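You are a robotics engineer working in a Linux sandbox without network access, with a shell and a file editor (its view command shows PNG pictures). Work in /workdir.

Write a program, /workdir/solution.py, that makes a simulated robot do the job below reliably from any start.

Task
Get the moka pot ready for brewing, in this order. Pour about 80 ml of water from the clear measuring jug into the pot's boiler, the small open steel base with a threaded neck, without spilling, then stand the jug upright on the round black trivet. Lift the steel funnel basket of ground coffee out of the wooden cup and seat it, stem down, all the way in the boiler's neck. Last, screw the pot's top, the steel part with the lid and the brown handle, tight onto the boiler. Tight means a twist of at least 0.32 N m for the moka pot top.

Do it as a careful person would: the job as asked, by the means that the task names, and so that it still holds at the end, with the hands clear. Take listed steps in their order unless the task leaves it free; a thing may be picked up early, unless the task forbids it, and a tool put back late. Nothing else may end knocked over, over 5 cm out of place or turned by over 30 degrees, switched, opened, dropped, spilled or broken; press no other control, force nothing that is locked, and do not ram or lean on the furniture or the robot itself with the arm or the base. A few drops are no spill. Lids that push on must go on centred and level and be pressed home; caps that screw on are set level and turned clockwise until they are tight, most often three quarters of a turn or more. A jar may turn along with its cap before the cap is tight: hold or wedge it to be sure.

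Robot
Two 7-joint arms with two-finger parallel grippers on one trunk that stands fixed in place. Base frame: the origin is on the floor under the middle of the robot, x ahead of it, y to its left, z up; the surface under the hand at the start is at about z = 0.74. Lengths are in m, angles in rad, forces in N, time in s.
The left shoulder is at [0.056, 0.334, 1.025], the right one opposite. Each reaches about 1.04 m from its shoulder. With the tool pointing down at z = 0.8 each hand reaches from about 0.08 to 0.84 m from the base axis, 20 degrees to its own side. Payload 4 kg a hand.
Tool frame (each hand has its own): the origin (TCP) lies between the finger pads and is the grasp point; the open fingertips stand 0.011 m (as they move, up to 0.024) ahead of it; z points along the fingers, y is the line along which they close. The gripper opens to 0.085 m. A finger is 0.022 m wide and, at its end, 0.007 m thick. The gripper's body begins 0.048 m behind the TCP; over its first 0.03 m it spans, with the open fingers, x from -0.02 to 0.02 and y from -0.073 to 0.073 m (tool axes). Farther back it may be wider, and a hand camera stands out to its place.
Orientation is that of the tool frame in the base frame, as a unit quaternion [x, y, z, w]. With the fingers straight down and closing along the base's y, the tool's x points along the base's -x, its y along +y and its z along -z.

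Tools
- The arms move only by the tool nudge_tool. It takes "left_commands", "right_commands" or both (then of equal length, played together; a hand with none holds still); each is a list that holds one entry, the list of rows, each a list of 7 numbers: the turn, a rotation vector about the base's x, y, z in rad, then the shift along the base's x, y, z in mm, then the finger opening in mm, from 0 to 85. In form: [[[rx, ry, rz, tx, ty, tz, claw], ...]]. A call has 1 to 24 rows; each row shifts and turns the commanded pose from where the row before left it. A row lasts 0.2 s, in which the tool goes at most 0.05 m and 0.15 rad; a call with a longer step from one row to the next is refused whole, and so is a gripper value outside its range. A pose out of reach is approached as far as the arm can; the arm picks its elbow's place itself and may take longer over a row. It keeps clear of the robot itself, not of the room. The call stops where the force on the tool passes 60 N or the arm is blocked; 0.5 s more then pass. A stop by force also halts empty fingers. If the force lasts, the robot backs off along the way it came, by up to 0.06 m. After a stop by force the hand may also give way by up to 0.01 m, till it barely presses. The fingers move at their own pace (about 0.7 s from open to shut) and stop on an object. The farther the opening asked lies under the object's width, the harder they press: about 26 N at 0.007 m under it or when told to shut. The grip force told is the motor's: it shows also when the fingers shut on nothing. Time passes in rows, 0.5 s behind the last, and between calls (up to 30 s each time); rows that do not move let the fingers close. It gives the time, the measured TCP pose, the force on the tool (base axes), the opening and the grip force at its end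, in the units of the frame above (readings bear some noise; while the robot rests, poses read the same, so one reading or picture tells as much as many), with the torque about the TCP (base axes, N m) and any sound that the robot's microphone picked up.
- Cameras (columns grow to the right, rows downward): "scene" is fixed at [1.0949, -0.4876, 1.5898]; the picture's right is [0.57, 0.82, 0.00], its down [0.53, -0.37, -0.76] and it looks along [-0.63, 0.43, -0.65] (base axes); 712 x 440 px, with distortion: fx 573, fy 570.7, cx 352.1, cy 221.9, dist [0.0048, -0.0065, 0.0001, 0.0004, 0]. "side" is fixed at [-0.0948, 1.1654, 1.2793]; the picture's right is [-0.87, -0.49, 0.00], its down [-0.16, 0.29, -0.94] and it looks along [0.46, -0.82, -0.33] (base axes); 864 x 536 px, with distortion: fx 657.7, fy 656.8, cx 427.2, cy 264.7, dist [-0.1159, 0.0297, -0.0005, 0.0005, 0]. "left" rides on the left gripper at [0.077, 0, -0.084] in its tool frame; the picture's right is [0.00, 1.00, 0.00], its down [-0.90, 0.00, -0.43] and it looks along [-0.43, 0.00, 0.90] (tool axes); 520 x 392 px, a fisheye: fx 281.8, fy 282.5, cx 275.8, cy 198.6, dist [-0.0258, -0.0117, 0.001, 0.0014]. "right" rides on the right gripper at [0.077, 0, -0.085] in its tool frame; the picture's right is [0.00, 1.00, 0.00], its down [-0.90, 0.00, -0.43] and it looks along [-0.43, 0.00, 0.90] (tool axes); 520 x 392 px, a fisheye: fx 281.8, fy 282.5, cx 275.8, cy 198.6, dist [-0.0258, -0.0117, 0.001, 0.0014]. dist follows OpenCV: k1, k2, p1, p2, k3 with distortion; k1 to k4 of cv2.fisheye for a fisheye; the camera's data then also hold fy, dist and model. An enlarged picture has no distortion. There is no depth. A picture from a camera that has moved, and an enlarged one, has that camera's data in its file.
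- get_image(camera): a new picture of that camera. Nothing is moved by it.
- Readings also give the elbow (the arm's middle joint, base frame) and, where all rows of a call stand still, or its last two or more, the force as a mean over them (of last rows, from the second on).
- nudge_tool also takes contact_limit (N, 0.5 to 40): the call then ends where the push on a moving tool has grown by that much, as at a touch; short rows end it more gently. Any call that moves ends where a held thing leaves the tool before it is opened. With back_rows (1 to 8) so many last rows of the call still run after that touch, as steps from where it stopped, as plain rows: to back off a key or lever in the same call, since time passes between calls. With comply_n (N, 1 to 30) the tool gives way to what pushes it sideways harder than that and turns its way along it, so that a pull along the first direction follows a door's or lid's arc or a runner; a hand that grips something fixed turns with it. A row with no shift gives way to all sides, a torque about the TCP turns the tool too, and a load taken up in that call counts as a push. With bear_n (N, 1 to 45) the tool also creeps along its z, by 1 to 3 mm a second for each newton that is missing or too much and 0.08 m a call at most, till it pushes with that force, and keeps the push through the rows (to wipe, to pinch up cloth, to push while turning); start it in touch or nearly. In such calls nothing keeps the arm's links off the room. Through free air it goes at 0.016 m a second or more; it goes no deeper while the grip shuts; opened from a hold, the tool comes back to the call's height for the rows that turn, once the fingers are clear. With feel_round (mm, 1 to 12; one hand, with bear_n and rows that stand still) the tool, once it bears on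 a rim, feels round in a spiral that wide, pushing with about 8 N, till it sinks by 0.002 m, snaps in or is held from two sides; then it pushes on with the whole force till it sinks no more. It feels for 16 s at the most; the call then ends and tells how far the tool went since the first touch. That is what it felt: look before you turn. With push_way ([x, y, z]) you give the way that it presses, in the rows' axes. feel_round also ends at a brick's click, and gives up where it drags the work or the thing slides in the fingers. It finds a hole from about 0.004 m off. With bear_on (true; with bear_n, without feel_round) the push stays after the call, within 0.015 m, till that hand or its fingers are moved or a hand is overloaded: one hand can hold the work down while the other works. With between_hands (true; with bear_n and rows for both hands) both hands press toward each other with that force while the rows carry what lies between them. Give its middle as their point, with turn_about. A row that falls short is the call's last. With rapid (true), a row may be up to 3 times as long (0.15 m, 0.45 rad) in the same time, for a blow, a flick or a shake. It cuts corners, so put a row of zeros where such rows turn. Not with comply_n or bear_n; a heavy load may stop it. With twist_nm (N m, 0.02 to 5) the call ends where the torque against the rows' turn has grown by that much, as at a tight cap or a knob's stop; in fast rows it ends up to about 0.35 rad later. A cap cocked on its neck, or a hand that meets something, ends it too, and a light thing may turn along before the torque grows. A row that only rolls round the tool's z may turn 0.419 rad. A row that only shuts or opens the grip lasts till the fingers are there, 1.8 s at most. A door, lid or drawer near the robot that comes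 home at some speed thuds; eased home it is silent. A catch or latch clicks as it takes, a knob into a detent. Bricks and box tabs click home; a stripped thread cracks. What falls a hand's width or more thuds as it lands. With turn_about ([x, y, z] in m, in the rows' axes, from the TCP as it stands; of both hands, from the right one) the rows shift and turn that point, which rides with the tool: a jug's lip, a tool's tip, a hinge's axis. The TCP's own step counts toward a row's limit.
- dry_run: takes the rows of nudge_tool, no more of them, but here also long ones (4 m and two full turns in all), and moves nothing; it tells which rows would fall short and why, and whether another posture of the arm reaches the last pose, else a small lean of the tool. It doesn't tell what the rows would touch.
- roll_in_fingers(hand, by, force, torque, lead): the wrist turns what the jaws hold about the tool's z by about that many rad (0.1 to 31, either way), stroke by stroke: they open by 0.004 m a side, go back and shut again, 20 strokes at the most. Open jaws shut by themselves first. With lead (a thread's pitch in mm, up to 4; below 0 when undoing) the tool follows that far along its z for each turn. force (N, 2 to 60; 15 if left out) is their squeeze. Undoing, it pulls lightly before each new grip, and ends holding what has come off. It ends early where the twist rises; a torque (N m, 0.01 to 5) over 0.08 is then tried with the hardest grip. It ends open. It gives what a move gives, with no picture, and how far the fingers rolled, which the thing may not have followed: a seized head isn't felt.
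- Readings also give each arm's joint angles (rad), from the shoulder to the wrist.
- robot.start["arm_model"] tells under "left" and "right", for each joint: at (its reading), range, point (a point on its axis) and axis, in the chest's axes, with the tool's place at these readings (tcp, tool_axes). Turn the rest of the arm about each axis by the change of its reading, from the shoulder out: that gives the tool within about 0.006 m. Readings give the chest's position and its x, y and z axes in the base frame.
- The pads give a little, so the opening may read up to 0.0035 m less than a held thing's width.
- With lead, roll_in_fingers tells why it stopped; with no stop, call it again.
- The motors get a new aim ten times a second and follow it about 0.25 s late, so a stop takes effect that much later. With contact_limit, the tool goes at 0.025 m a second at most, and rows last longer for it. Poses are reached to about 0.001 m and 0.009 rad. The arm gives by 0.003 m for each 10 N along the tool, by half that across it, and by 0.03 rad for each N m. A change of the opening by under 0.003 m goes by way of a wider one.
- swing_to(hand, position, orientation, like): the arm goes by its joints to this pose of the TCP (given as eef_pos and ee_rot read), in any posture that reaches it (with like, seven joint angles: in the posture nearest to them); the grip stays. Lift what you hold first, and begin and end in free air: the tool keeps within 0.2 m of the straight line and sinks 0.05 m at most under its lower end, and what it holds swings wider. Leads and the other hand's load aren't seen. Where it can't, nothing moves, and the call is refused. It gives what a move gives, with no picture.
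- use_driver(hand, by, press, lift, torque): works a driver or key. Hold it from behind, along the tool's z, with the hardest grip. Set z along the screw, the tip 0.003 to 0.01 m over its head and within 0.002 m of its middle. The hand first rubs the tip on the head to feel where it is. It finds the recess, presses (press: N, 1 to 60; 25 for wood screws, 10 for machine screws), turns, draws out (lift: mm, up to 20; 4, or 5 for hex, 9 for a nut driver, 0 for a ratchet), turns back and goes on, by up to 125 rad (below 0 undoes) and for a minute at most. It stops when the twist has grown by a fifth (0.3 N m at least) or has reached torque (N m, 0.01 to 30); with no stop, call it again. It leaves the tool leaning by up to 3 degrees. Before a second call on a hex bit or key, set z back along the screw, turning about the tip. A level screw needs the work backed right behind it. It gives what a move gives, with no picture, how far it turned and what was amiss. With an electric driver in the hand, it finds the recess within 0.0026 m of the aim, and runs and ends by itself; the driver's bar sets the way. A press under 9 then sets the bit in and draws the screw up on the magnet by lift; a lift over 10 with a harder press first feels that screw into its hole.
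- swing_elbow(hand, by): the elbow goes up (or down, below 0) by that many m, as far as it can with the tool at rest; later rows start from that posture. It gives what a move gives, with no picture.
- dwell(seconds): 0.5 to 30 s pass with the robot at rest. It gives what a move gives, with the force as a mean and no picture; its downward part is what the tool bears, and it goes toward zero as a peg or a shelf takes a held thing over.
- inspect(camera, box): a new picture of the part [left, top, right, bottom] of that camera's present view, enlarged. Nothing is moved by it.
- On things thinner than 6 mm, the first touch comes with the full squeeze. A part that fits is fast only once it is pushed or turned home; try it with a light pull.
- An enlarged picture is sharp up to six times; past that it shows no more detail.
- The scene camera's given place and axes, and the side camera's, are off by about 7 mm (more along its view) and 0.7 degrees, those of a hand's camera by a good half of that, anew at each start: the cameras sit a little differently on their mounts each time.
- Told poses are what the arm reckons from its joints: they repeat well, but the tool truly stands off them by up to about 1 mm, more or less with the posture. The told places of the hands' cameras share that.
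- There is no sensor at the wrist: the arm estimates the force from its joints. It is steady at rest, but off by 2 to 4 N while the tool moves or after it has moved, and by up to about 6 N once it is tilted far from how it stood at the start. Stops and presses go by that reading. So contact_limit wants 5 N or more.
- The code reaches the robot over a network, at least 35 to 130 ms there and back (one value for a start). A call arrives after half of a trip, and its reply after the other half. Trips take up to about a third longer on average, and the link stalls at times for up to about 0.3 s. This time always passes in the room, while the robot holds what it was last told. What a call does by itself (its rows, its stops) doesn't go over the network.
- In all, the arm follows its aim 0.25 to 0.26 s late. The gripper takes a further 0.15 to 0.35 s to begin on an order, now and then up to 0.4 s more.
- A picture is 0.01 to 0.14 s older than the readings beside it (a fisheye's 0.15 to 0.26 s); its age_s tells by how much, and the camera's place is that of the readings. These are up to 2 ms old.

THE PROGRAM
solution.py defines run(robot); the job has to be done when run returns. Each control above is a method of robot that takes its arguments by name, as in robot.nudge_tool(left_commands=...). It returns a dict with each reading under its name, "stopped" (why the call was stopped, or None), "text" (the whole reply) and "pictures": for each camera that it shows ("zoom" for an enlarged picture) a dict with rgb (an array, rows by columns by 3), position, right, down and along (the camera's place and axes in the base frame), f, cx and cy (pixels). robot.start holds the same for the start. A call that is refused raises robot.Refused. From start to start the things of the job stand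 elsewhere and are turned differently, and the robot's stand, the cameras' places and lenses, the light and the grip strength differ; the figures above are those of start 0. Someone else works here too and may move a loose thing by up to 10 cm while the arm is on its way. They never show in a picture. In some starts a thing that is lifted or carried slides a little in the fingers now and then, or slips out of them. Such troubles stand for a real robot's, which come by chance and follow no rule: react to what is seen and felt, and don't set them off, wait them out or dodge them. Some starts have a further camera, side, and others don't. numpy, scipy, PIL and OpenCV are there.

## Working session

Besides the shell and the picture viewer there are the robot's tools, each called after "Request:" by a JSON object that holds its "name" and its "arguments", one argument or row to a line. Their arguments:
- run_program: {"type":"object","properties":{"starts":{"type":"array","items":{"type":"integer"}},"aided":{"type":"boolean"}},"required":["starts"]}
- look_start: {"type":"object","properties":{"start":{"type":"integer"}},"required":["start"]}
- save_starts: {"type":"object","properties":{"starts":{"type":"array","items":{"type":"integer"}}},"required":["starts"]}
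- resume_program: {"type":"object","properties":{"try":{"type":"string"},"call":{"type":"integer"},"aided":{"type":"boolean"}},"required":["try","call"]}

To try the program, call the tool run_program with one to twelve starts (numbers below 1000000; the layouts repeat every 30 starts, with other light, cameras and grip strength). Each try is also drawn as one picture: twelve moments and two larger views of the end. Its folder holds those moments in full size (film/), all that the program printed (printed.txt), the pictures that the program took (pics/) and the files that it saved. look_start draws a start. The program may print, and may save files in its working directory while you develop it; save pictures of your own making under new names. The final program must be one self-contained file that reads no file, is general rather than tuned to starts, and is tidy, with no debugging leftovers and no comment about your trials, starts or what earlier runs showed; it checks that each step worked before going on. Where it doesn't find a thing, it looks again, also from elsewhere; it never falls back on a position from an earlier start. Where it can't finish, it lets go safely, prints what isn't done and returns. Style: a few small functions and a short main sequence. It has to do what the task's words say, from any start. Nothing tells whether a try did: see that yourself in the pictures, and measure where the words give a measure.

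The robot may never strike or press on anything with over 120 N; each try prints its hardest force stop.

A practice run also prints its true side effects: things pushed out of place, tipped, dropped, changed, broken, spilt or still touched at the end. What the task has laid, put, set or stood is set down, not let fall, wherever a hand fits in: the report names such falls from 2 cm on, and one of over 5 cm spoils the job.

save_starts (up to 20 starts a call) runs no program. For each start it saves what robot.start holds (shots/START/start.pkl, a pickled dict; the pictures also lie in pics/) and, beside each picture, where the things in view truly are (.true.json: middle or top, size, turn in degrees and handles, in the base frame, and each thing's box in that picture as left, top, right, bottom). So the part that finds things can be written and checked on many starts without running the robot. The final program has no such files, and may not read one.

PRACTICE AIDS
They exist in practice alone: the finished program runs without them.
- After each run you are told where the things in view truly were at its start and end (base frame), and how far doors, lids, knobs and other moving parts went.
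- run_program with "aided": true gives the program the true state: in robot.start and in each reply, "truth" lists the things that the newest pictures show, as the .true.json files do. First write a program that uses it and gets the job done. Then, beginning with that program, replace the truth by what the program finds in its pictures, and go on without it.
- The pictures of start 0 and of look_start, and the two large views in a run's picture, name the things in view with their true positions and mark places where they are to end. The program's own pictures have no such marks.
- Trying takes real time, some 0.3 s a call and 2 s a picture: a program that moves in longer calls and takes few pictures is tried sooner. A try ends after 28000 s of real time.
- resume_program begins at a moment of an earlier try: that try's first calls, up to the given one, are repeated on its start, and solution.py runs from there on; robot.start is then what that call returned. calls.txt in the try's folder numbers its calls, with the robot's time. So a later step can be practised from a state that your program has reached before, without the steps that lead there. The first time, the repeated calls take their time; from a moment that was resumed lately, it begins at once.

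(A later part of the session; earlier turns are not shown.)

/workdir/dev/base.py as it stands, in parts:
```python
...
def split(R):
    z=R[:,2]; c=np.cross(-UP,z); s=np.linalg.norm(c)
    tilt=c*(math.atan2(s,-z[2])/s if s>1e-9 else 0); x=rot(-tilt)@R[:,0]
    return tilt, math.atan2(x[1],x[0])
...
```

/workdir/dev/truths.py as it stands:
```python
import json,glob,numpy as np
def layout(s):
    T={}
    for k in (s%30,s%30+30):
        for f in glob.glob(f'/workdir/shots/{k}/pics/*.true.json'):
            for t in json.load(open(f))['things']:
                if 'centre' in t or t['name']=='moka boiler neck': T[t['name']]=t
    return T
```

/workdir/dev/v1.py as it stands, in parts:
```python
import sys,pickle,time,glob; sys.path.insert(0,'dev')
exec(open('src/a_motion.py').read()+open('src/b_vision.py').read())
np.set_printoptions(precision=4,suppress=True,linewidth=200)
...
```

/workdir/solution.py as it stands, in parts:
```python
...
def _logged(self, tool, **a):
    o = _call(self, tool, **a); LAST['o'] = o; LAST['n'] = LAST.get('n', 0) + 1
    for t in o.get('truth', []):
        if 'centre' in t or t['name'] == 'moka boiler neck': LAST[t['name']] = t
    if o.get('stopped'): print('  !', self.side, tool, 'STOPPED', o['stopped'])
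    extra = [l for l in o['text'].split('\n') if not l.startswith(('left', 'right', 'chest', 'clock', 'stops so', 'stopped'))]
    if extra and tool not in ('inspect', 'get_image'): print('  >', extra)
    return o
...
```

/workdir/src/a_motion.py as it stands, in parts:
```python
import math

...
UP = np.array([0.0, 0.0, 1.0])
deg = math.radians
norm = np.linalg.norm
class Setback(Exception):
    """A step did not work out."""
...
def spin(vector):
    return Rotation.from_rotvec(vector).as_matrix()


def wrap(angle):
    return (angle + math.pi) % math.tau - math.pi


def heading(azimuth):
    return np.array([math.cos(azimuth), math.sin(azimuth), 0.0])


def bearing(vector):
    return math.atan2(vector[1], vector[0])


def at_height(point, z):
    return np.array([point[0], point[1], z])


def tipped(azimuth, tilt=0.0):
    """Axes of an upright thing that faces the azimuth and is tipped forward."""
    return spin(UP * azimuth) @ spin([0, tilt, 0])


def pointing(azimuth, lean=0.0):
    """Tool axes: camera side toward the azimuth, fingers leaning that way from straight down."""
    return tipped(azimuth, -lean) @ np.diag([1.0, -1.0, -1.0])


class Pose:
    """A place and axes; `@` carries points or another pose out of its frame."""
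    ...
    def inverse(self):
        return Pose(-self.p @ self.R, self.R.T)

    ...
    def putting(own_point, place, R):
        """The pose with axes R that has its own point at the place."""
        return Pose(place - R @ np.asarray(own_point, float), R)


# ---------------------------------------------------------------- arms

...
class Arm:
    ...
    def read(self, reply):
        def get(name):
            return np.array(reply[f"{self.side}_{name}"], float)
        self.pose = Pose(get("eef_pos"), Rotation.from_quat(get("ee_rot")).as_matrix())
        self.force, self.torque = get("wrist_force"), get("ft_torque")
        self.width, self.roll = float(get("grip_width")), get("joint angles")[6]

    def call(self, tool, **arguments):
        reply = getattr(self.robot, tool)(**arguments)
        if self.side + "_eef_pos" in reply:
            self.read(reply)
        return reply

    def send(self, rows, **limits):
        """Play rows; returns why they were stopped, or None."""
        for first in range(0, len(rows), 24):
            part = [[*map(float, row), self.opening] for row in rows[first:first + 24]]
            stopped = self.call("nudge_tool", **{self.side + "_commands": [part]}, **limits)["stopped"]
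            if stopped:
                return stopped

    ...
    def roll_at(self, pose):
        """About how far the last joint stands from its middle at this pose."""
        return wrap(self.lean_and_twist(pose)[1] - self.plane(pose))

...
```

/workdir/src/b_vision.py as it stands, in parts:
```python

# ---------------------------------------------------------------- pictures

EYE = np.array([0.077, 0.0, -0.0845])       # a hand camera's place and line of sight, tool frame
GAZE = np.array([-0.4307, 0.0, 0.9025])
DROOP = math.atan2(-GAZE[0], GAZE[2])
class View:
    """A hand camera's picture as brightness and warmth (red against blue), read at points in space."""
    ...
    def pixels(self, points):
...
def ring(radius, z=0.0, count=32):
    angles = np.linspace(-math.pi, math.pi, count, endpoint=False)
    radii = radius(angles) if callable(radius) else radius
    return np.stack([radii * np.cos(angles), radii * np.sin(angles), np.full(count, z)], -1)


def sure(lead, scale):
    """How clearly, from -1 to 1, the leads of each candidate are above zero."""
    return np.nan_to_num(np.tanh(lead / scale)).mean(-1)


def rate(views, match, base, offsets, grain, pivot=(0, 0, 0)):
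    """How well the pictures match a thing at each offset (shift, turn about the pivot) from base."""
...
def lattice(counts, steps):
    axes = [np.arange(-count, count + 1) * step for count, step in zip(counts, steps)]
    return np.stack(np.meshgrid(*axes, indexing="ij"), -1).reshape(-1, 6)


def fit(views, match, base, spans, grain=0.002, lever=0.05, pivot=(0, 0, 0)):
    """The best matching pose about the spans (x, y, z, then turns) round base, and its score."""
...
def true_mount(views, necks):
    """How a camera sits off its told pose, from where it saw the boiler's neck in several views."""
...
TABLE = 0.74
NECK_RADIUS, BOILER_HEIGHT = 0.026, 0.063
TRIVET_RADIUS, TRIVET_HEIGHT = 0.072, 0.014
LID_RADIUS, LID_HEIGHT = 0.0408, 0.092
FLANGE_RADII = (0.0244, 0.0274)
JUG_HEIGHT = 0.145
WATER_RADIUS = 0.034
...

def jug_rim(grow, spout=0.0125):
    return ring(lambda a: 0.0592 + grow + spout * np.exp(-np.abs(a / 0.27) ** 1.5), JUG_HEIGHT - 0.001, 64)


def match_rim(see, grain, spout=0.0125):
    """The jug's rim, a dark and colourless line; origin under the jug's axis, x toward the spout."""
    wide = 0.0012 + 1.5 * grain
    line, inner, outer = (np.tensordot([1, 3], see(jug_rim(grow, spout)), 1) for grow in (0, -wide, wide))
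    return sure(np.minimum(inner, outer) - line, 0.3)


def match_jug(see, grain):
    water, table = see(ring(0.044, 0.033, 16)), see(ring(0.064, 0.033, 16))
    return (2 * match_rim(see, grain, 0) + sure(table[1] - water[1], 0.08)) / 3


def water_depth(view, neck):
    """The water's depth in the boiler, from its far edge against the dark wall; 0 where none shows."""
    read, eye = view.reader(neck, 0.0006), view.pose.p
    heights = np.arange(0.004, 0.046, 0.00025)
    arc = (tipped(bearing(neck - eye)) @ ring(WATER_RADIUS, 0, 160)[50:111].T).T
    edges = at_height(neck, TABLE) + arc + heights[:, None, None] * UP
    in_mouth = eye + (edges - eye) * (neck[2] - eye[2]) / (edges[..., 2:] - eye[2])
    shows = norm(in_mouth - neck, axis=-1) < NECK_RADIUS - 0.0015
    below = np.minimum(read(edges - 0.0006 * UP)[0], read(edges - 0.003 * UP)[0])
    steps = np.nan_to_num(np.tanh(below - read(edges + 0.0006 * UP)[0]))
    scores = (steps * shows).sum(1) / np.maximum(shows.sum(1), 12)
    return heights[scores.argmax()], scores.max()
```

```bash
cd /workdir; for r in 010_start3 011_start3; do echo "=== $r"; sed -n '/^def run/,$p' runs/$r/solution.py | cut -c1-200 | head -24; grep -v "^   >" runs/$r/printed.txt | cut -c1-170 | head -42; done
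```

```text
=== 010_start3
def run(robot):
    L,R=arms(robot); R.grip=0
    R.do('dwell',seconds=0.5)
    B=np.array([0.396,0.153,0.803])
    G=R.R
    R.go(B+0.092*UP+[0.001,0,0],G,step=0.01)
    R.go(B+0.06*UP+[0.001,0,0],G,step=0.002,contact_limit=8); o=L.shoot(B+0.03*UP,0.08); print(R.state(),brief(o))
    for k in range(9):
        o=R.send([[0,0,-0.1,0,0,0,0]]*5,bear_n=10,twist_nm=0.5); st=o['stopped']
        o=L.shoot(B+0.03*UP,0.08); print(R.p,R.q[6],R.get('wrist_force'),R.get('ft_torque'),brief(o))
        if st: break
right nudge_tool STOPPED stopped in row 9 (right hand): the force on the tool changed by as much as was asked; the commanded pose now lies on the row's line, as far along
right short [0.0229 0.    ] [ 0.621  0.918 -0.754  1.164  0.602  1.271  1.628]
p [0.3973 0.1535 0.8859] q [ 0.621  0.918 -0.754  1.164  0.602  1.271  1.628] F [ 0.  -1.3 -2.3] T [ 0.08  0.17 -0.02] w 0.0808 g 28.7 (-10.0, 0, 0.803, -172.0, [0.392, 0
[0.3969 0.154  0.8763] 1.176 [ 1.7 -2.   6.8] [-0.1   0.5   0.14] (-39.0, 0, 0.793, -178.0, [0.393, 0.154])
[0.3969 0.1545 0.8761] 0.738 [-0.7 -0.6  6. ] [-0.17  0.12  0.25] (-67.0, 0, 0.793, -180.0, [0.394, 0.155])
[0.3966 0.1551 0.8761] 0.297 [-0.1  0.   6.2] [-0.06  0.43  0.11] (-96.0, 0, 0.793, 178.0, [0.394, 0.157])
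[0.3969 0.156  0.8757] -0.145 [0.1 0.5 7.3] [0.09 0.22 0.15] (-125.0, 0, 0.793, 176.0, [0.394, 0.157])
[0.397  0.1562 0.8755] -0.581 [-0.5  0.7  6.9] [-0.04  0.01  0.02] (-153.0, 0, 0.792, 176.0, [0.395, 0.157])
[0.3993 0.156  0.8755] -1.011 [3.6 0.4 6.8] [0.09 0.09 0.06] (178.0, 0, 0.792, 170.0, [0.398, 0.157])
[0.4    0.1551 0.8752] -1.442 [ 3.4 -0.6  8.5] [0.07 0.32 0.07] (149.0, 0, 0.792, 167.0, [0.399, 0.155])
[0.4003 0.1544 0.8748] -1.876 [ 3.9 -2.2  7.8] [0.01 0.31 0.07] (121.0, 0, 0.792, 164.0, [0.399, 0.154])
[0.4002 0.1536 0.8747] -2.306 [ 2.3 -2.2  8.2] [-0.12  0.15  0.  ] (92.0, 0, 0.792, 161.0, [0.398, 0.153])
=== 011_start3
def run(robot):
    L,R=arms(robot); R.grip=0
    R.do('dwell',seconds=0.5)
    B=np.array([0.396,0.153,0.803])
    p=R.p
    R.claw(85); R.go(p+0.035*UP,step=0.01)
    R.send([[0,0,0.36,0,0,0,85]]*14+[[0,0,0,0,0,0,85]]); 
    o=L.shoot(B+0.03*UP,0.08); print(R.p,R.q[6],brief(o))
    R.send([[0,0,0.3,0,0,0,85]]*1)
    R.go(p,step=0.005,contact_limit=10); R.claw(0); print(R.state())
    for k in range(11):
        o=R.send([[0,0,-0.1,0,0,0,0]]*5,bear_n=30,twist_nm=0.5); st=o['stopped']
        o=L.shoot(B+0.03*UP,0.08); print(R.p,R.q[6],R.get('wrist_force'),R.get('ft_torque'),brief(o))
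        if st: break
right short [0.0076 0.0123] [ 1.131  0.792  0.354  1.161 -0.265  1.236 -2.321]
[0.3966 0.1539 0.9016] 1.955 (92.0, 0, 0.792, 161.0, [0.398, 0.153])
p [0.3995 0.1529 0.8743] q [ 0.478  1.175 -1.333  1.169  1.117  1.522  2.218] F [ 1.3 -1.9 -0.7] T [0.02 0.12 0.08] w 0.0796 g 28.3
[0.4001 0.1544 0.8601] 1.737 [ 0.9 -3.4 13.9] [-0.08  0.02  0.12] (66.0, 0, 0.791, 157.0, [0.397, 0.155])
[0.4002 0.1545 0.8596] 1.274 [-0.6 -8.2 29.4] [-0.22  0.1   0.22] (37.0, 0, 0.791, 157.0, [0.397, 0.156])
[0.4001 0.1551 0.8596] 0.812 [-1.3 -6.9 31.1] [-0.42  0.36  0.12] (8.0, 0, 0.791, 157.0, [0.397, 0.156])
[0.4002 0.1553 0.8594] 0.36 [-0.4 -5.8 28.3] [-0.08  0.39  0.1 ] (-20.0, 0, 0.791, 157.0, [0.397, 0.156])
[0.4006 0.1574 0.859 ] -0.08 [ 0.3 -3.6 29.1] [-0.03  0.24  0.34] (-48.0, 0, 0.79, 152.0, [0.397, 0.158])
[0.4019 0.1579 0.859 ] -0.525 [ 2.1 -1.5 31. ] [-0.35  0.25  0.56] (-77.0, 0, 0.79, 124.0, [0.4, 0.16])
[0.403  0.1576 0.8589] -0.962 [ 3.6 -2.2 30.9] [-0.4   0.27  0.48] (-105.0, 0, 0.79, 96.0, [0.402, 0.16])
[0.4044 0.1574 0.8589] -1.386 [ 4.5 -2.3 29.9] [-0.54  0.13  0.41] (-134.0, 0, 0.79, 68.0, [0.405, 0.16])
[0.4039 0.1563 0.859 ] -1.812 [ 1.5 -5.3 30.7] [-0.46  0.31  0.38] (-163.0, 0, 0.79, 39.0, [0.406, 0.158])
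[0.4028 0.1569 0.8588] -2.236 [ 2.  -3.7 30.3] [-0.17  0.64  0.56] (169.0, 0, 0.79, 11.0, [0.406, 0.158])
[0.4027 0.1585 0.8587] -2.658 [ 1.1 -1.8 28.9] [-0.42  0.26  0.46] (140.0, 0, 0.79, -18.0, [0.406, 0.157])
```

```bash
cd /workdir; python - <<'E'
s=open('src/a_motion.py').read()
a=s.index('# ---------------------------------------------------------------- arms')
open('src/a_geometry.py','w').write(s[:a].rstrip()+'\n')
v=open('src/b_vision.py').read()
a=v.index('def match_rim'); b=v.index('def match_jug')
v=v[:a]+'''def match_rim(see, grain, spout=0.0125, rise=0.0):
    """The jug's rim, a dark and colourless line; origin under the jug's axis, x toward the spout."""
    wide = 0.0012 + 1.5 * grain
    line, inner, outer = (np.tensordot([1, 3], see(jug_rim(grow, spout, rise)), 1) for grow in (0, -wide, wide))
    return sure(np.minimum(inner, outer) - line, 0.3)


def match_rim_from_behind(see, grain):
    return match_rim(see, grain, rise=1.0)


'''+v[b:]
a=v.index('def jug_rim'); b=v.index('def match_rim')
v=v[:a]+'''def jug_rim(grow, spout, rise):
    """The rim's line, grown outward and, for a slanting view from behind, upward at the front."""
    points = ring(lambda a: 0.0592 + grow + spout * np.exp(-np.abs(a / 0.27) ** 1.5), JUG_HEIGHT - 0.001, 64)
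    return points + rise * grow * ring(1.0, 0, 64)[:, :1] * UP


'''+v[b:]
v=v.replace('''    return heights[scores.argmax()], scores.max()''','''    return heights[scores.argmax()] if scores.max() > 0.3 else 0.0''')
open('src/b_vision.py','w').write(v)
E
rm src/a_motion.py
cat > src/c_arm.py <<'E'


# ---------------------------------------------------------------- arms

UPPER_ARM, FOREARM, HAND = 0.421, 0.314, 0.31
WRIST_BEND, WRIST_ROLL, WRIST_SPAN = 2.04, 3.05, (0.26, 0.725)
CRUISE = 1.02
HAND_BALLS = np.array([                      # x, y, z, radius in the tool frame
    [0, -0.04, 0.005, 0.015], [0, 0.04, 0.005, 0.015], [0, -0.045, -0.04, 0.025], [0, 0.045, -0.04, 0.025],
    [-0.01, 0, -0.1, 0.05], [0.08, 0, -0.1, 0.025], [0, 0, -0.2, 0.05], [0, 0, -0.31, 0.06]])


class Arm:
    def __init__(self, robot, side):
        self.robot, self.side = robot, side
        self.sign = 1 if side == "right" else -1
        self.shoulder = np.array([0.056, -0.334 * self.sign, 1.025])
        self.opening, self.mount = 85.0, Pose()
        self.read(robot.start)
        self.lens = View(robot.start["pictures"][side], self.pose)

    def read(self, reply):
        def get(name):
            return np.array(reply[f"{self.side}_{name}"], float)
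        self.pose = Pose(get("eef_pos"), Rotation.from_quat(get("ee_rot")).as_matrix())
        self.force, self.torque = get("wrist_force"), get("ft_torque")
        self.width, self.roll = float(get("grip_width")), self.sign * get("joint angles")[6]

    def call(self, tool, **arguments):
        reply = getattr(self.robot, tool)(**arguments)
        if self.side + "_eef_pos" in reply:
            self.read(reply)
        return reply

    def send(self, rows, **limits):
        """Play rows of turn and shift; returns why they were stopped, or None."""
        for first in range(0, len(rows), 24):
            part = [[*map(float, row), self.opening] for row in rows[first:first + 24]]
            stopped = self.call("nudge_tool", **{self.side + "_commands": [part]}, **limits)["stopped"]
            if stopped:
                return stopped

    def move(self, *poses, step=0.04, turn=0.13, **limits):
        """Go through the poses and settle; returns why the move was stopped, or None."""
        rows, last = [], self.pose
        for pose in poses:
            shift, rotation = pose.p - last.p, Rotation.from_matrix(pose.R @ last.R.T).as_rotvec()
            count = max(1, math.ceil(max(norm(shift) / step, norm(rotation) / turn)))
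            rows += [np.r_[rotation, shift * 1000] / count] * count
            last = pose
        return self.send(rows + [np.zeros(6)], **limits)

    def go(self, *poses, **pace):
        """A move that has to arrive."""
        stopped = self.move(*poses, **pace)
        if not stopped and apart(self.pose, poses[-1]) > 0.003:
            stopped = self.move(poses[-1], **pace)
        if stopped or apart(self.pose, poses[-1]) > 0.01:
            raise Setback(f"the {self.side} hand did not get where it should ({stopped or 'out of reach'})")

    def fly(self, goal, floor=CRUISE, **pace):
        """Rise to the floor height as far as the reach allows, cross over, and come down to the goal."""
        def raised(pose):
            higher = [pose + UP * lift for lift in np.arange(floor - pose.p[2], 0, -0.01)]
            return next((high for high in higher if self.strain(high) < max(0.95, self.strain(pose))), pose)
        start, end = raised(self.pose), raised(goal)
        (lean0, twist0), (lean1, _) = lean_and_twist(start), lean_and_twist(end)
        facing = self.plane(start) + self.roll
        twist0, twist1 = facing + wrap(twist0 - facing), self.plane(end) + self.roll_at(end)
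        between = [Pose(start.p + (end.p - start.p) * u,
                        spin(lean0 + (lean1 - lean0) * u) @ pointing(twist0 + (twist1 - twist0) * u))
                   for u in np.linspace(0, 1, 7)]
        self.go(*between, goal, **pace)

    def grip(self, millimetres):
        self.opening = float(millimetres)
        self.send([np.zeros(6)])

    def look(self, target=None, size=None):
        """The hand camera's whole view, or an enlarged one of a ball round the target (None if out of sight)."""
        if target is None:
            return View(self.call("get_image", camera=self.side)["pictures"][self.side], self.pose, self.mount)
        own = self.pose.inverse() @ target
        u, v = self.lens.pixels(self.lens.tool @ own)
        height, width = self.lens.layers.shape[:2]
        if not (0 < u < width and 0 < v < height):
            return None
        half = max(20, self.lens.picture["f"] * size / norm(own - EYE))
        box = np.clip([u - half, v - half, u + half, v + half], 0, [width - 1, height - 1] * 2)
        reply = self.call("inspect", camera=self.side, box=[int(edge) for edge in box])
        return View(reply["pictures"]["zoom"], self.pose, self.mount)

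    def plane(self, pose):
        return bearing(pose.p - HAND * pose.R[:, 2] - self.shoulder)

    def roll_at(self, pose):
        """About how far the last joint stands from its middle at this pose."""
        return wrap(lean_and_twist(pose)[1] - self.plane(pose))

    def strain(self, pose):
        """How near a tool pose comes to the arm's limits, with the elbow up: 1 is at them."""
        span = pose.p - HAND * pose.R[:, 2] - self.shoulder
        length = norm(span)
        way = span / length
        rise = UP - way * way[2]
        along = (UPPER_ARM ** 2 - FOREARM ** 2 + length ** 2) / (2 * length)
        forearm = span - way * along - rise / norm(rise) * math.sqrt(max(0, UPPER_ARM ** 2 - along ** 2))
        bend = math.acos(np.clip(forearm @ pose.R[:, 2] / norm(forearm), -1, 1))
        return max(bend / WRIST_BEND, abs(self.roll_at(pose)) / WRIST_ROLL,
                   abs(2 * length - sum(WRIST_SPAN)) / (WRIST_SPAN[1] - WRIST_SPAN[0]))

    def burden(self, poses, pillars=()):
        """A cost of tool poses for nearing the arm's limits or bringing the hand near the pillars."""
        return (max(0, max(map(self.strain, poses)) - 0.75) / 0.2) ** 2 + crowding(poses, HAND_BALLS, pillars)


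def apart(one, other):
    """The distance of two poses, a radian counting as 0.2 m."""
    return max(norm(one.p - other.p), 0.2 * Rotation.from_matrix(one.R.T @ other.R).magnitude())


def lean_and_twist(pose):
    axis = np.cross(-UP, pose.R[:, 2])
    lean = axis / (norm(axis) + 1e-12) * math.atan2(norm(axis), -pose.R[2, 2])
    return lean, bearing(spin(-lean) @ pose.R[:, 0])


def crowding(poses, balls, pillars):
    """A cost for balls (x, y, z, radius), carried by the poses, that come near pillars (x, y, top, radius)."""
    if not len(pillars):
        return 0.0
    pillars = np.array(pillars)
    offsets = np.array([pose @ balls[:, :3] for pose in poses])[:, :, None] - pillars[:, :3]
    beside = np.maximum(norm(offsets[..., :2], axis=-1) - pillars[:, 3], 0)
    gap = (np.hypot(beside, np.maximum(offsets[..., 2], 0)) - balls[:, 3:]).min()
    return (max(0, 0.03 - gap) / 0.015) ** 2


def viewpoint(target, distance, R, sight=GAZE):
    """The tool pose with axes R from which the camera has the target along the given line of sight."""
    return Pose.putting(EYE + distance * np.asarray(sight), target, R)
E
cat > src/d_find.py <<'E'


# ---------------------------------------------------------------- finding things

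def settle_jug(view, pose):
    pose, _ = fit([view], match_rim, pose, [0, 0, 0, 0, 0, math.pi], lever=0.07)
    return fit([view], match_rim, pose, [0.002, 0.002, 0.002, 0, 0, 0.05], 0.001, 0.07)


def settle_top(view, pose):
    return fit([view], match_top_handle, pose, [0, 0, 0, 0, 0, math.pi])[0], rate(
        [view], match_top, pose, np.zeros((1, 6)), 0.001)[0]


def settle_funnel(view, pose):
    return fit([view], match_funnel, pose, [0.002, 0.002, 0.002, 0.25, 0.25, 0], 0.001, 0.02)


# match, height of the thing's origin, radius of a picture of it, least score, finer fit
Kind = namedtuple("Kind", "match height size enough settle", defaults=[None])
KINDS = {
    "jug": Kind(match_jug, TABLE, 0.1, 0.36, settle_jug),
    "boiler": Kind(match_boiler, TABLE + BOILER_HEIGHT, 0.05, 0.55),
    "trivet": Kind(match_trivet, TABLE + TRIVET_HEIGHT, 0.1, 0.5),
    "funnel": Kind(match_funnel, TABLE + 0.087, 0.055, 0.62, settle_funnel),
    "top": Kind(match_top, TABLE + LID_HEIGHT, 0.085, 0.65, settle_top),
    "jar": Kind(match_jar, TABLE + 0.131, 0.07, 0.8),
}
PILLARS = {                                  # x, y, top, radius in each thing's frame
    "jug": [[0, 0, JUG_HEIGHT, 0.061], [0.05, 0, JUG_HEIGHT, 0.023], [-0.085, 0, 0.14, 0.017]],
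    "boiler": [[0, 0, 0, 0.04]], "funnel": [[0, 0, 0.008, 0.048]], "jar": [[0, 0, 0, 0.05]],
    "top": [[0, 0, 0.027, 0.045], [0.06, 0, 0, 0.02]],
}
STATIONS = [                                 # hand, camera's x and y, the fingers' lean
    ("right", 0.33, -0.28, 22), ("left", 0.33, 0.26, 22), ("left", 0.62, 0.16, 32), ("right", 0.52, -0.2, 25),
    ("right", 0.3, -0.48, 15), ("right", 0.32, -0.06, 15), ("left", 0.32, 0.46, 15), ("left", 0.5, 0.3, 25)]
LEFT_AT_REST = Pose([0.34, 0.68, 1.2], pointing(deg(-80), deg(40)))
RIGHT_AT_REST = Pose([0.4, -0.35, 1.15], pointing(0, deg(20)))


class Bench:
    """The two arms, and where the things were last seen."""

    def __init__(self, robot):
        self.left, self.right = Arm(robot, "left"), Arm(robot, "right")
        self.places, self.kinds = {}, dict(KINDS)

    def pillars(self, *but):
        return [[*self.places[name] @ part[:3], part[3]] for name, parts in PILLARS.items()
                if name in self.places and name not in but for part in parts]

    def confirm(self, arm, name, place):
        """Fit the thing in an enlarged picture of the place; says whether it is there."""
        kind = self.kinds[name]
        view = arm.look(place + UP * JUG_HEIGHT * (name == "jug"), kind.size)
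        if view is None:
            return False
        pose, score = fit([view], kind.match, Pose(place), [0.02, 0.02, 0, 0, 0, 0])
        if kind.settle:
            pose, score = kind.settle(view, pose)
        if score >= kind.enough and abs(pose.p[2] - place[2]) < 0.015:
            self.places[name] = pose
            return True
        return False

    def scan(self, arm, view, name, middle, reach):
        """Try the likeliest spots of a wide view, within the reach (x, y) of the middle."""
        kind = self.kinds[name]
        offsets = lattice(np.r_[np.array(reach) / 0.004, np.zeros(4)].round(), [0.004] * 6)
        base = Pose(at_height(middle, kind.height))
        scores = rate([view], kind.match, base, offsets, 0.003)
        for _ in range(3):
            best = offsets[scores.argmax()]
            if scores.max() > 0.6 * kind.enough and self.confirm(arm, name, base @ best[:3]):
                return True
            scores[norm(offsets - best, axis=1) < 0.04] = -1
        return False

    def survey(self, *names):
        """Look over the table from one station after another till the things are found."""
        missing = list(names)
        for side, x, y, lean in STATIONS:
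            arm = getattr(self, side)
            arm.fly(Pose.putting(EYE, [x, y, 1.3], pointing(0, deg(lean))))
            view = arm.look()
            missing = [name for name in missing if not self.scan(arm, view, name, [x + 0.13, y], [0.24, 0.4])]
            if not missing:
                return
        raise Setback("could not find the " + " or the ".join(missing))

    def refind(self, arm, name):
        """Find a thing where it was or near there, if need be from other spots; returns how far it has moved."""
        before, start = self.places[name], arm.pose
        last = at_height(before.p, self.kinds[name].height)
        if not self.confirm(arm, name, last):
            for shift in ([0, 0, 0], [0, 0, 0.1], [0, 0.08, 0.1], [0, -0.08, 0.1], [-0.08, 0, 0.1], [0.08, 0, 0.1]):
                if any(shift):
                    arm.move(Pose(at_height(arm.pose.p, start.p[2] + shift[2]), start.R), start + shift, step=0.02)
                if self.scan(arm, arm.look(), name, last, [0.14, 0.14]):
                    break
            else:
                raise Setback(f"lost sight of the {name}")
        return norm(self.places[name].p - before.p)

    def close_in(self, arm, name, plan, **pace):
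        """Fly to the lookout that the plan gives for the thing's place, till the thing is seen to have stayed."""
        for _ in range(4):
            lookout = plan(self.places[name])
            arm.fly(lookout, **pace)
            if self.refind(arm, name) < 0.02 and apart(arm.pose, lookout) < 0.02:
                return self.places[name]
        raise Setback(f"the {name} keeps moving")

    def true_up_camera(self, arm):
        """Find how the hand's camera really sits by looking at the boiler from all round."""
        for _ in range(3):
            views, necks = [], []
            for twist, distance, aside in ((-100, 0.27, 20), (-60, 0.42, 0), (0, 0.27, -20), (60, 0.42, -20),
                                           (100, 0.27, 20), (40, 0.3, 0)):
                neck = self.places["boiler"].p
                sight = spin([deg(aside), 0, 0]) @ spin([0, deg(8), 0]) @ GAZE
                facing = pointing(bearing(neck - arm.shoulder) + deg(twist), deg(20))
                arm.fly(min((viewpoint(neck, distance, spin(deg(lean) * heading(deg(way))) @ facing, sight)
                             for lean, way in [(0, 0)] + [(l, w) for l in (12, 24) for w in range(0, 360, 45)]),
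                            key=lambda pose: arm.burden([pose], self.pillars())), floor=0.98)
                view = arm.look(neck, 0.05)
                pose, score = fit([view], match_neck, Pose(neck), [0.016, 0.016, 0.004, 0, 0, 0])
                if score < 0.45 and self.refind(arm, "boiler") > 0.02:
                    break
                views, necks = views + [view], necks + [pose.p]
            else:
                mount, miss = true_mount(views, necks)
                if miss < 0.0025:
                    arm.mount = mount
                    self.refind(arm, "boiler")
                    return
        raise Setback("could not true up the hand's camera")
E
cat > src/e_jug.py <<'E'


# ---------------------------------------------------------------- handling

def shut_on(arm, name, width):
    arm.grip(0)
    check_grip(arm, name, width)


def check_grip(arm, name, width):
    if abs(arm.width - width) > 0.006:
        raise Setback(f"the {name} is not in the fingers")


def let_go(arm, opening, *retreat):
    arm.grip(opening)
    arm.move(*retreat, step=0.015)


# ---------------------------------------------------------------- the jug

LIP, TOE = np.array([0.0725, 0, JUG_HEIGHT]), np.array([0.0525, 0, 0])
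HANDLE_WIDTH = 0.0216
FROM_BEHIND = Pose([-0.096, 0, 0.108], pointing(0, deg(75)))        # the tool in the jug's frame
FROM_ABOVE = [Pose([-0.089, 0, 0.125], pointing(0, deg(-15))), Pose([-0.089, 0, 0.125], pointing(math.pi, deg(15)))]
JUG_BALLS = np.array([[0, 0, 0.05, 0.058], [0, 0, 0.11, 0.061], [0.055, 0, 0.135, 0.02],
                      [-0.088, 0, 0.05, 0.014], [-0.088, 0, 0.125, 0.014]])
CARRY_TILT = deg(30)    # tipped forward, the jug's weight twists the pinch on its handle less
JUG_CRUISE, JUG_PACE = 1.04, dict(step=0.022, turn=0.07)
WANTED_ML, ML_PER_RADIAN, BOILER_FLOOR = 80.0, 1100.0, 0.003


def rocked(jug, tilt):
    """The upright jug, tipped forward over the front of its foot."""
    return Pose.putting(TOE, jug @ TOE, jug.R @ tipped(0, tilt))


def pick_burden(bench, jug):
    """The cost of taking the jug from behind, or of leaving it, where it stands so."""
    hand = [jug @ (FROM_BEHIND + [-0.06, 0, 0]), jug @ FROM_BEHIND, rocked(jug, CARRY_TILT) @ FROM_BEHIND]
    pillars = bench.pillars("jug")
    return bench.right.burden(hand, pillars) + crowding([jug, rocked(jug, CARRY_TILT)], JUG_BALLS, pillars)


def plan_turn(bench, jug):
    """The tool poses that slide the jug round by its handle till it can be taken from behind."""
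    arm, pillars, facing, plans = bench.right, bench.pillars("jug"), bearing(jug.R[:, 0]), []
    goals = [(azimuth, shift) for azimuth in np.radians(np.arange(20, 130, 10))
             for shift in [np.zeros(3)] + [0.05 * heading(way) for way in np.arange(8) * math.pi / 4]]
    costs = [pick_burden(bench, Pose(jug.p + shift, tipped(azimuth))) + 6 * norm(shift) for azimuth, shift in goals]
    for index in np.argsort(costs)[:12]:
        azimuth, shift = goals[index]
        short = wrap(azimuth - facing)
        for angle in (short, short - math.copysign(math.tau, short)):
            jugs = [Pose(jug.p + shift * min(1, 2 * u), tipped(facing + angle * u)) for u in np.linspace(0, 1, 17)]
            for hold in FROM_ABOVE:
                hand = [pose @ hold for pose in jugs]
                if np.abs(np.diff([arm.roll_at(pose) for pose in hand])).max() < 1:
                    plans.append((costs[index] + arm.burden(hand, pillars) + 0.1 * abs(angle)
                                  + crowding(jugs[2:], JUG_BALLS, pillars), hand))
    return min(plans, key=lambda plan: plan[0])[1]


def turn_jug(bench):
    arm = bench.right
    arm.opening = 50.0

    def lookout(jug):
        hand = plan_turn(bench, jug)[0]
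        return min((viewpoint(jug @ [0, 0, JUG_HEIGHT], 0.27, pointing(lean_and_twist(hand)[1], deg(lean)))
                    for lean in (5, 15, 25)), key=lambda pose: arm.burden([pose]))
    hand = plan_turn(bench, bench.close_in(arm, "jug", lookout))
    arm.fly(hand[0] + UP * 0.06, floor=0.97)
    arm.go(hand[0], step=0.005, contact_limit=12)
    shut_on(arm, "jug", HANDLE_WIDTH)
    hold = bench.places["jug"].inverse() @ arm.pose
    arm.move(*hand, step=0.012, turn=0.1)
    jug = arm.pose @ hold.inverse()
    bench.places["jug"] = Pose(at_height(jug.p, TABLE), tipped(bearing(jug.R[:, 0])))
    let_go(arm, 50, arm.pose + UP * 0.07)


def jug_in_hand(arm, hold):
    """Where the tool now is in the jug's frame, by the hand's camera; the old hold unless that has changed."""
    check_grip(arm, "jug", HANDLE_WIDTH)
    jug = arm.pose @ hold.inverse()
    view = arm.look(jug @ [-0.01, 0, JUG_HEIGHT], 0.085)
    seen, score = fit([view], match_rim_from_behind, jug, [0.008, 0.002, 0.012, 0, 0.3, 0], 0.002, 0.15, hold.p)
    if score < 0.2:
        raise Setback("cannot make out the jug in the hand")
    moved = norm(seen @ LIP - jug @ LIP) > 0.003 or apart(seen, jug) > 0.005
    return seen.inverse() @ arm.pose if moved else hold


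def take_jug(bench):
    arm = bench.right
    for _ in range(3):
        if pick_burden(bench, bench.places["jug"]) > 0.8:
            turn_jug(bench)
        arm.opening = 50.0
        jug = bench.close_in(arm, "jug", lambda jug: jug @ Pose([-0.1, 0, 0.24], pointing(0, deg(55))))
        if pick_burden(bench, jug) < 1.5:
            break
    arm.go(jug @ (FROM_BEHIND + [-0.05, 0, 0.08]), jug @ (FROM_BEHIND + [-0.04, 0, 0]), step=0.025)
    arm.go(jug @ FROM_BEHIND, step=0.005, contact_limit=12)
    shut_on(arm, "jug", HANDLE_WIDTH)
    arm.go(*[(rocked(jug, CARRY_TILT * u) + UP * 0.015 * u) @ FROM_BEHIND for u in np.linspace(0, 1, 7)],
           step=0.01, turn=0.05)
    return jug_in_hand(arm, FROM_BEHIND)


def pouring(neck, azimuth, tilt):
    """The jug with its lip over the boiler's mouth and its foot clear of the table."""
    R = tipped(azimuth, tilt)
    lip = at_height(neck - 0.006 * heading(azimuth), max(neck[2] + 0.02, TABLE + 0.03 + (R @ (LIP - TOE))[2]))
    return Pose.putting(LIP, lip, R)


def plan_pour(bench):
    """Which way the spout is to face, and from where the left hand is to watch the boiler fill."""
    neck, pillars = bench.places["boiler"].p, bench.pillars("jug", "boiler")

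    def pour_cost(azimuth):
        jugs = [pouring(neck, azimuth, deg(tilt)) for tilt in (30, 50, 70)]
        return (bench.right.burden([jug @ FROM_BEHIND for jug in jugs], pillars) + crowding(jugs, JUG_BALLS, pillars)
                + (azimuth - deg(90)) ** 2)
    azimuth = min(np.radians(np.arange(40, 150, 5)), key=pour_cost)
    watches = [(turn, viewpoint(neck, distance, pointing(azimuth + math.pi + turn, deg(38) + DROOP)))
               for turn in np.radians(np.arange(-70, 71, 10)) for distance in (0.3, 0.38)]
    return azimuth, min(watches, key=lambda watch: bench.left.burden([watch[1]], pillars) + 0.3 * watch[0] ** 2)[1]


def millilitres(bench, neck):
    """The water in the boiler as the left camera sees it, or None if the boiler is not at its place."""
    view = bench.left.look(neck, 0.045)
    seen, score = fit([view], match_neck, Pose(neck), [0.004, 0.004, 0, 0, 0, 0], 0.001)
    if score < 0.35 or norm(seen.p - neck) > 0.006:
        return None
    return max(0.0, water_depth(view, seen.p) - BOILER_FLOOR) * math.pi * WATER_RADIUS ** 2 * 1e6


def bring_jug(bench, hold):
    """Carry the jug to the boiler, the left hand watching; returns the spout's way, the hold and the left's neck."""
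    left, right = bench.left, bench.right
    for _ in range(4):
        neck = bench.places["boiler"].p
        azimuth, watch = plan_pour(bench)
        left.fly(watch)
        above = pouring(neck, azimuth, CARRY_TILT) + (0.04 * UP - 0.08 * heading(azimuth))
        right.fly(above @ hold, floor=JUG_CRUISE, **JUG_PACE)
        hold = jug_in_hand(right, hold)
        if bench.refind(left, "boiler") < 0.015:
            watched = bench.places["boiler"].p
            bench.refind(right, "boiler")
            return azimuth, hold, watched
        left.fly(LEFT_AT_REST, floor=1.15)
    raise Setback("the boiler keeps moving")


def pour(bench, hold):
    """Tip the jug little by little till the boiler holds the wanted water; returns the hold."""
    arm = bench.right
    azimuth, hold, watched = bring_jug(bench, hold)
    neck = bench.places["boiler"].p

    def tip(*tilts, **pace):
        arm.move(*[pouring(neck, azimuth, tilt) @ hold for tilt in tilts], **pace)
    tip(CARRY_TILT, deg(36), deg(42), step=0.012, turn=0.04)
    tilt, before = deg(46), 0.0
    while True:
        hold = jug_in_hand(arm, hold)
        tip(tilt, step=0.005, turn=0.02)
        water = millilitres(bench, watched)
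        while water is not None and water > max(before, 12) + 2 and water < WANTED_ML - 3:
            arm.call("dwell", seconds=0.5)
            before, water = water, millilitres(bench, watched)
        if water is None or water >= WANTED_ML - 3 or water < before - 10 or tilt > deg(80):
            break
        before = water
        tilt += np.clip(0.5 * (WANTED_ML - water) / ML_PER_RADIAN, deg(0.3), deg(1.5))
    tip(tilt - deg(8), step=0.01, turn=0.05)
    tip(*np.linspace(tilt - deg(8), CARRY_TILT, 5), step=0.012, turn=0.05)
    water = millilitres(bench, watched)
    print("water in the boiler:", water)
    return hold


def plan_stand(bench, trivet):
    """How the jug is to stand on the trivet: within the arm's reach, and clear of the work at the boiler."""
    neck = bench.places["boiler"].p
    away = heading(bearing(trivet.p - neck))
    jugs = [Pose(trivet.p + away * shift, tipped(azimuth))
            for azimuth in np.radians(np.arange(-20, 160, 5)) for shift in (0, 0.012)]
    return min(jugs, key=lambda jug: pick_burden(bench, jug) + 10 * norm(jug.p - trivet.p)
               + crowding([jug], JUG_BALLS, [[*neck[:2], 1.0, 0.08]]))


def set_jug_down(arm, hold, jug):
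    """Set the front of the foot down first, rock the jug upright, and leave it backward."""
    arm.fly((rocked(jug, CARRY_TILT) + UP * 0.03) @ hold, floor=JUG_CRUISE, **JUG_PACE)
    hold = jug_in_hand(arm, hold)
    arm.move(*[(rocked(jug, CARRY_TILT * u) + UP * 0.004 * u) @ hold for u in np.linspace(1, 0, 7)],
             step=0.005, turn=0.04, contact_limit=20)
    back = arm.pose + -0.05 * jug.R[:, 0]
    let_go(arm, 50, back, back + UP * 0.08)


def stand_jug(bench, hold):
    left, right = bench.left, bench.right
    left.fly(LEFT_AT_REST, floor=1.15)
    bench.refind(left, "trivet")
    for _ in range(4):
        jug = plan_stand(bench, bench.places["trivet"])
        right.fly((rocked(jug, CARRY_TILT) + (0.12 * UP - 0.1 * jug.R[:, 0])) @ hold, floor=JUG_CRUISE, **JUG_PACE)
        hold = jug_in_hand(right, hold)
        if bench.refind(left, "trivet") < 0.01:
            break
    set_jug_down(right, hold, jug)
    bench.places["jug"], bench.kinds["jug"] = jug, KINDS["jug"]._replace(height=jug.p[2])
    right.move(jug @ Pose([-0.11, 0, 0.24], pointing(0, deg(58))))
    if bench.refind(right, "jug") > 0.025:
        raise Setback("the jug does not stand in the middle of the trivet")
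E
cat > src/f_pot.py <<'E'


# ---------------------------------------------------------------- the funnel

FLANGE_WIDTH = 2 * FLANGE_RADII[1]
FLANGE_IN_TOOL = np.array([-0.005, 0, 0.0155])


def funnel_grasp(bench, funnel):
    """A slanting pinch on the flange's edge, with both fingertips above the cup."""
    pillars = bench.pillars("funnel")
    grasps = [Pose.putting(FLANGE_IN_TOOL, funnel.p, funnel.R @ pointing(azimuth, deg(lean)))
              for azimuth in np.radians(np.arange(-180, 180, 6)) for lean in (45, 57, 69)]
    return min(grasps, key=lambda grasp: bench.right.burden([grasp, grasp + UP * 0.07], pillars)
               + (grasp.R[2, 1] / 0.08) ** 2 + (grasp.R[2, 2] + 0.7) ** 2)


def funnel_in_hand(arm, funnel):
    """The funnel's pose in the tool frame, seen anew."""
    check_grip(arm, "funnel", FLANGE_WIDTH)
    view = arm.look(arm.pose @ funnel.p, 0.045)
    pose, _ = fit([view], match_funnel, arm.pose @ funnel, [0.008, 0.008, 0.008, 0, 0, 0])
    pose, score = settle_funnel(view, pose)
    if score < 0.5:
        raise Setback("cannot make out the funnel in the hand")
    return arm.pose.inverse() @ pose


def levelled(held, place, azimuth):
    """The tool pose, camera side toward the azimuth, that has the held thing upright at the place."""
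    facing = bearing(held.R[0] + held.R[2])
    return Pose(place, tipped(azimuth - facing)) @ held.inverse()


def seat_funnel(bench):
    arm = bench.right
    arm.opening = 66.0
    funnel = bench.close_in(arm, "funnel", lambda funnel: (lambda grasp: grasp + (0.07 * UP - 0.04 * grasp.R[:, 2]))(
        funnel_grasp(bench, funnel)))
    grasp = funnel_grasp(bench, funnel)
    arm.go(grasp + UP * 0.02, step=0.02)
    arm.go(grasp, step=0.004, contact_limit=12)
    shut_on(arm, "funnel", FLANGE_WIDTH)
    held = funnel_in_hand(arm, arm.pose.inverse() @ funnel)
    arm.go(arm.pose + funnel.R[:, 2] * 0.02, arm.pose + (funnel.R[:, 2] * 0.02 + UP * 0.05), step=0.01)
    held = funnel_in_hand(arm, held)

    def azimuth_at(neck):
        return min(np.radians(np.arange(-180, 180, 10)), key=lambda azimuth: arm.burden(
            [levelled(held, neck.p + UP * lift, azimuth) for lift in (0.005, 0.1)], bench.pillars("boiler", "funnel"))
            + 0.05 * abs(wrap(azimuth - bearing(grasp.R[:, 2]))))
    neck = bench.close_in(arm, "boiler", lambda neck: levelled(
        held, neck.p + UP * 0.1 - 0.07 * heading(azimuth_at(neck)), azimuth_at(neck)), step=0.025, turn=0.08)
    azimuth = azimuth_at(neck)
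    held = funnel_in_hand(arm, held)
    arm.go(levelled(held, neck.p + UP * 0.075, azimuth), levelled(held, neck.p + UP * 0.035, azimuth), step=0.012)
    held = funnel_in_hand(arm, held)
    arm.move(levelled(held, neck.p + UP * 0.03, azimuth))
    arm.move(levelled(held, neck.p + UP * 0.008, azimuth), step=0.003, contact_limit=10)
    print("flange above neck", arm.pose @ held.p - neck.p)
    let_go(arm, 66, arm.pose + UP * 0.07)
    view = arm.look(neck.p, 0.05)
    seen, score = settle_funnel(view, fit([view], match_funnel, neck, [0.01, 0.01, 0.01, 0, 0, 0])[0])
    print("seated", seen.p - neck.p, seen.R[:, 2], score)
    bench.places["boiler"], bench.kinds["boiler"] = Pose(at_height(seen.p, neck.p[2] + 0.001)), KINDS["funnel"]._replace(
        height=neck.p[2] + 0.001, settle=None)


# ---------------------------------------------------------------- the top

TOP_WIDTH = 2 * LID_RADIUS
PINCH_DEPTH, STROKE, PRESS, TIGHT = 0.01, 2.6, 42.0, 0.38


def take_top(bench, wish):
    """Pinch the top across its lid, clear of the handle and the spout, with the last joint near the wish."""
    arm = bench.right
    arm.opening = 85.0

    def grasp(top):
        grasps = [top @ Pose(-PINCH_DEPTH * UP, pointing(azimuth)) for azimuth in (0, math.pi)]
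        return min(grasps, key=lambda pose: abs(arm.roll_at(pose) - wish) + 5 * (abs(arm.roll_at(pose)) > 2.85))
    def lookout(top):
        return min((Pose(top.p + UP * 0.12, R) for R in (grasp(top).R, spin(-deg(15) * heading(arm.plane(grasp(top)) + math.pi / 2)) @ grasp(top).R)),
                   key=lambda pose: arm.burden([pose]))
    top = bench.close_in(arm, "top", lookout, floor=0.97)
    arm.go(grasp(top) + UP * 0.035, step=0.02)
    arm.go(grasp(top), step=0.004, contact_limit=12)
    shut_on(arm, "top", TOP_WIDTH)
    return arm.pose.inverse() @ top


def screw_top(bench):
    arm = bench.right
    held = take_top(bench, 2.0)
    arm.go(arm.pose + UP * 0.03, step=0.008)
    check_grip(arm, "top", TOP_WIDTH)
    arm.look(arm.pose @ held.p, 0.06)

    def over(neck, lift):
        place = neck.p + UP * (LID_HEIGHT + lift)
        return Pose(place - PINCH_DEPTH * UP, pointing(arm.plane(Pose(place, pointing(0))) + STROKE))
    neck = bench.close_in(arm, "boiler", lambda neck: (lambda pose: pose + -0.08 * pose.R[:, 0])(over(neck, 0.03)), step=0.025, turn=0.12)
    check_grip(arm, "top", TOP_WIDTH)
    arm.go(over(neck, 0.03), over(neck, 0.008), step=0.012)
    arm.look(arm.pose @ held.p, 0.06)
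    arm.move(over(neck, -0.006), step=0.002, contact_limit=10)
    print("touch", arm.pose.p - neck.p)
    arm.send([np.zeros(6)] * 3, bear_n=10)
    print("seat", arm.pose.p - neck.p)
    turned, twists = 0.0, []
    for _ in range(4):
        while arm.roll > -STROKE + 0.2 and not (len(twists) > 2 and np.mean(twists[-3:]) > TIGHT):
            arm.send([[0, 0, -0.1, 0, 0, 0]] * 4, bear_n=PRESS if turned > 1.5 else 15)
            turned += 0.4
            twists.append(arm.torque[2])
            print("twist", round(turned, 1), arm.pose.p - neck.p, arm.force, arm.torque[2], arm.roll)
        top = Pose(at_height(arm.pose.p, neck.p[2] + 0.079), tipped(bearing((arm.pose @ held).R[:, 0])))
        bench.places["top"], bench.kinds["top"] = top, KINDS["top"]._replace(height=top.p[2])
        let_go(arm, 85, arm.pose + UP * 0.06)
        if np.mean(twists[-3:]) > TIGHT:
            return
        held = take_top(bench, 2.0)


def run(robot):
    bench = Bench(robot)
    bench.survey("jug", "boiler", "trivet", "funnel", "top")
    bench.scan(bench.left, bench.left.look(), "jar", bench.places["funnel"].p, [0.16, 0.16])
    bench.left.fly(LEFT_AT_REST)
    bench.true_up_camera(bench.right)
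    stand_jug(bench, pour(bench, take_jug(bench)))
    seat_funnel(bench)
    screw_top(bench)
    bench.right.fly(RIGHT_AT_REST)
E
sed -i 's/^import math$/import math\nfrom collections import namedtuple/; /^from scipy import ndimage/d' src/a_geometry.py
cat > src/x_dev.py <<'E'


# ---------------------------------------------------------------- dev helpers
import pickle, sys, builtins, traceback
np.set_printoptions(precision=4, suppress=True, linewidth=200)
LAST, DATA, LOG = {}, [], open('log.txt', 'w')
def say(*a): builtins.print(f"[{LAST.get('n')}]", *a, file=LOG, flush=True)
def print(*a): say('PRINT', *a)
def mm(v): return np.round(np.asarray(v) * 1000, 1)
def true_jug():
    t = LAST['measuring jug']; c = np.array(t['centre']); az = deg(t['yaw'] + 180)
    return Pose.putting([-0.0145, 0, 0.0725], c, tipped(az, deg(t['tilt'])))
def true_place(name):
    try:
        if name == 'jug': return true_jug().p
        if name == 'boiler': return at_height(LAST['moka boiler neck']['top'], 0.803)
        if name == 'trivet': return at_height(LAST['trivet']['centre'], 0.754)
        if name == 'top': t = LAST['moka pot top']; return np.array(t['centre']) + 0.019 * heading(deg(t['yaw'])) + UP * 0.045
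        if name == 'funnel': return np.array(LAST['coffee funnel basket']['centre']) + [0.005, 0.003, 0.027]
        if name == 'jar': return at_height(LAST['jar lid']['centre'], 0.871)
    except KeyError: return np.full(3, np.nan)
_call = Arm.call
def _logged(self, tool, **a):
    o = _call(self, tool, **a); LAST['n'] = LAST.get('n', 0) + 1
    for t in o.get('truth', []):
        if 'centre' in t or t['name'] == 'moka boiler neck':
            old = LAST.get(t['name'])
            if old and 'centre' in t and self.opening > 0 and norm(np.subtract(old['centre'], t['centre'])) > 0.008 and LAST['bench'].right.opening > 0: say('MOVED', t['name'], old['centre'], old.get('yaw'), t['centre'], t.get('yaw'), t.get('tilt'))
            LAST[t['name']] = t
    if o.get('stopped'): say('  ! STOPPED', self.side, tool, o['stopped'][:110])
    extra = [l for l in o['text'].split('\n') if not l.startswith(('left', 'right', 'chest', 'clock', 'stops so', 'stopped'))]
    if extra and tool not in ('inspect', 'get_image'): say('  >', str(extra)[:200])
    if tool in ('inspect', 'get_image'):
        st = [f.name for f in traceback.extract_stack()[:-2] if f.name not in ('_w', '_logged', '<listcomp>')][-3:]
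        pic = dict(list(o['pictures'].values())[0]); pic['rgb'] = cv2.imencode('.png', pic['rgb'])[1]
        DATA.append(dict(n=LAST['n'], tag=st, side=self.side, tool=(self.pose.p, self.pose.R), mount=(self.mount.p, self.mount.R), picture=pic, truth={k: v for k, v in LAST.items() if k not in ('n', 'bench')}))
    return o
Arm.call = _logged
def spy(owner, name, after):
    f = owner[name] if isinstance(owner, dict) else getattr(owner, name)
    def _w(*a, **k):
        r = f(*a, **k)
        try: after(r, *a)
        except Exception as e: say('spy failed', name, repr(e))
        return r
    owner.__setitem__(name, _w) if isinstance(owner, dict) else setattr(owner, name, _w)
G = globals()
spy(G, 'fit', lambda r, *a: LAST.__setitem__('score', (LAST.get('score', [])[-2:] + [round(float(r[1]), 2)])))
spy(Bench, '__init__', lambda r, b, *a: LAST.__setitem__('bench', b))
spy(Bench, 'confirm', lambda r, b, arm, name, place: say('confirm', arm.side[0], name, r, LAST.pop('score', None), 'err', mm((b.places[name].p if r else place) - true_place(name)), round(math.degrees(bearing(b.places[name].R[:, 0]))) if r else '', np.round((b.places[name].p if r else place)[:2], 3)))
spy(G, 'true_mount', lambda r, *a: say('mount', mm(r[0].p), Rotation.from_matrix(r[0].R).as_rotvec(degrees=True).round(2), mm(r[1])))
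def _jug(r, arm, old):
    j = arm.pose @ r.inverse(); d = r @ FROM_BEHIND.inverse()
    say('jug in hand', 'same' if r is old else 'NEW', LAST.pop('score', [0])[-1], 'sag', round(-Rotation.from_matrix(d.R).as_rotvec(degrees=True)[1], 1), mm(r.p - FROM_BEHIND.p), 'tilt', round(math.degrees(math.acos(j.R[2, 2])), 1), *(('true', LAST['measuring jug']['tilt'], 'lip err', mm(j @ LIP - true_jug() @ LIP)) if 'measuring jug' in LAST else ()))
spy(G, 'jug_in_hand', _jug)
spy(G, 'millilitres', lambda r, *a: say('  ml', r and round(r, 1), LAST.pop('score', [0])[-1]))
def _funnel(r, arm, old):
    f = arm.pose @ r; t = LAST.get('coffee funnel basket')
    say('funnel in hand', LAST.pop('score', [0])[-1], mm(r.p), r.R[:, 2].round(3), 'tilt', round(math.degrees(math.acos(f.R[2, 2])), 1), *(('true', t['tilt'], 'err', mm(f @ [0, 0, -0.029] - t['centre'])) if t else ()))
spy(G, 'funnel_in_hand', _funnel)
spy(Arm, 'fly', lambda r, arm, goal: say('fly', arm.side[0], goal.p.round(3), 'strain', round(arm.strain(goal), 2), 'roll', round(arm.roll_at(goal), 2), round(arm.roll, 2)))
_run = run
def run(robot):
    try: _run(robot)
    except Exception:
        say(traceback.format_exc()); builtins.print('CRASH', traceback.format_exc()[-300:])
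    finally: pickle.dump(DATA, open('data.pkl', 'wb'))
E
cat > build.sh <<'E'
#!/bin/sh
cd /workdir; cat src/a_geometry.py src/b_vision.py src/c_arm.py src/d_find.py src/e_jug.py src/f_pot.py > solution.py
[ "$1" = final ] || cat src/x_dev.py >> solution.py
python -m pyflakes solution.py 2>/dev/null; python -m py_compile solution.py
E
chmod +x build.sh; ./build.sh; sed -i "s#open('src/a_motion.py').read()#open('src/a_geometry.py').read()#" dev/v1.py
```

```text
(no output)
```

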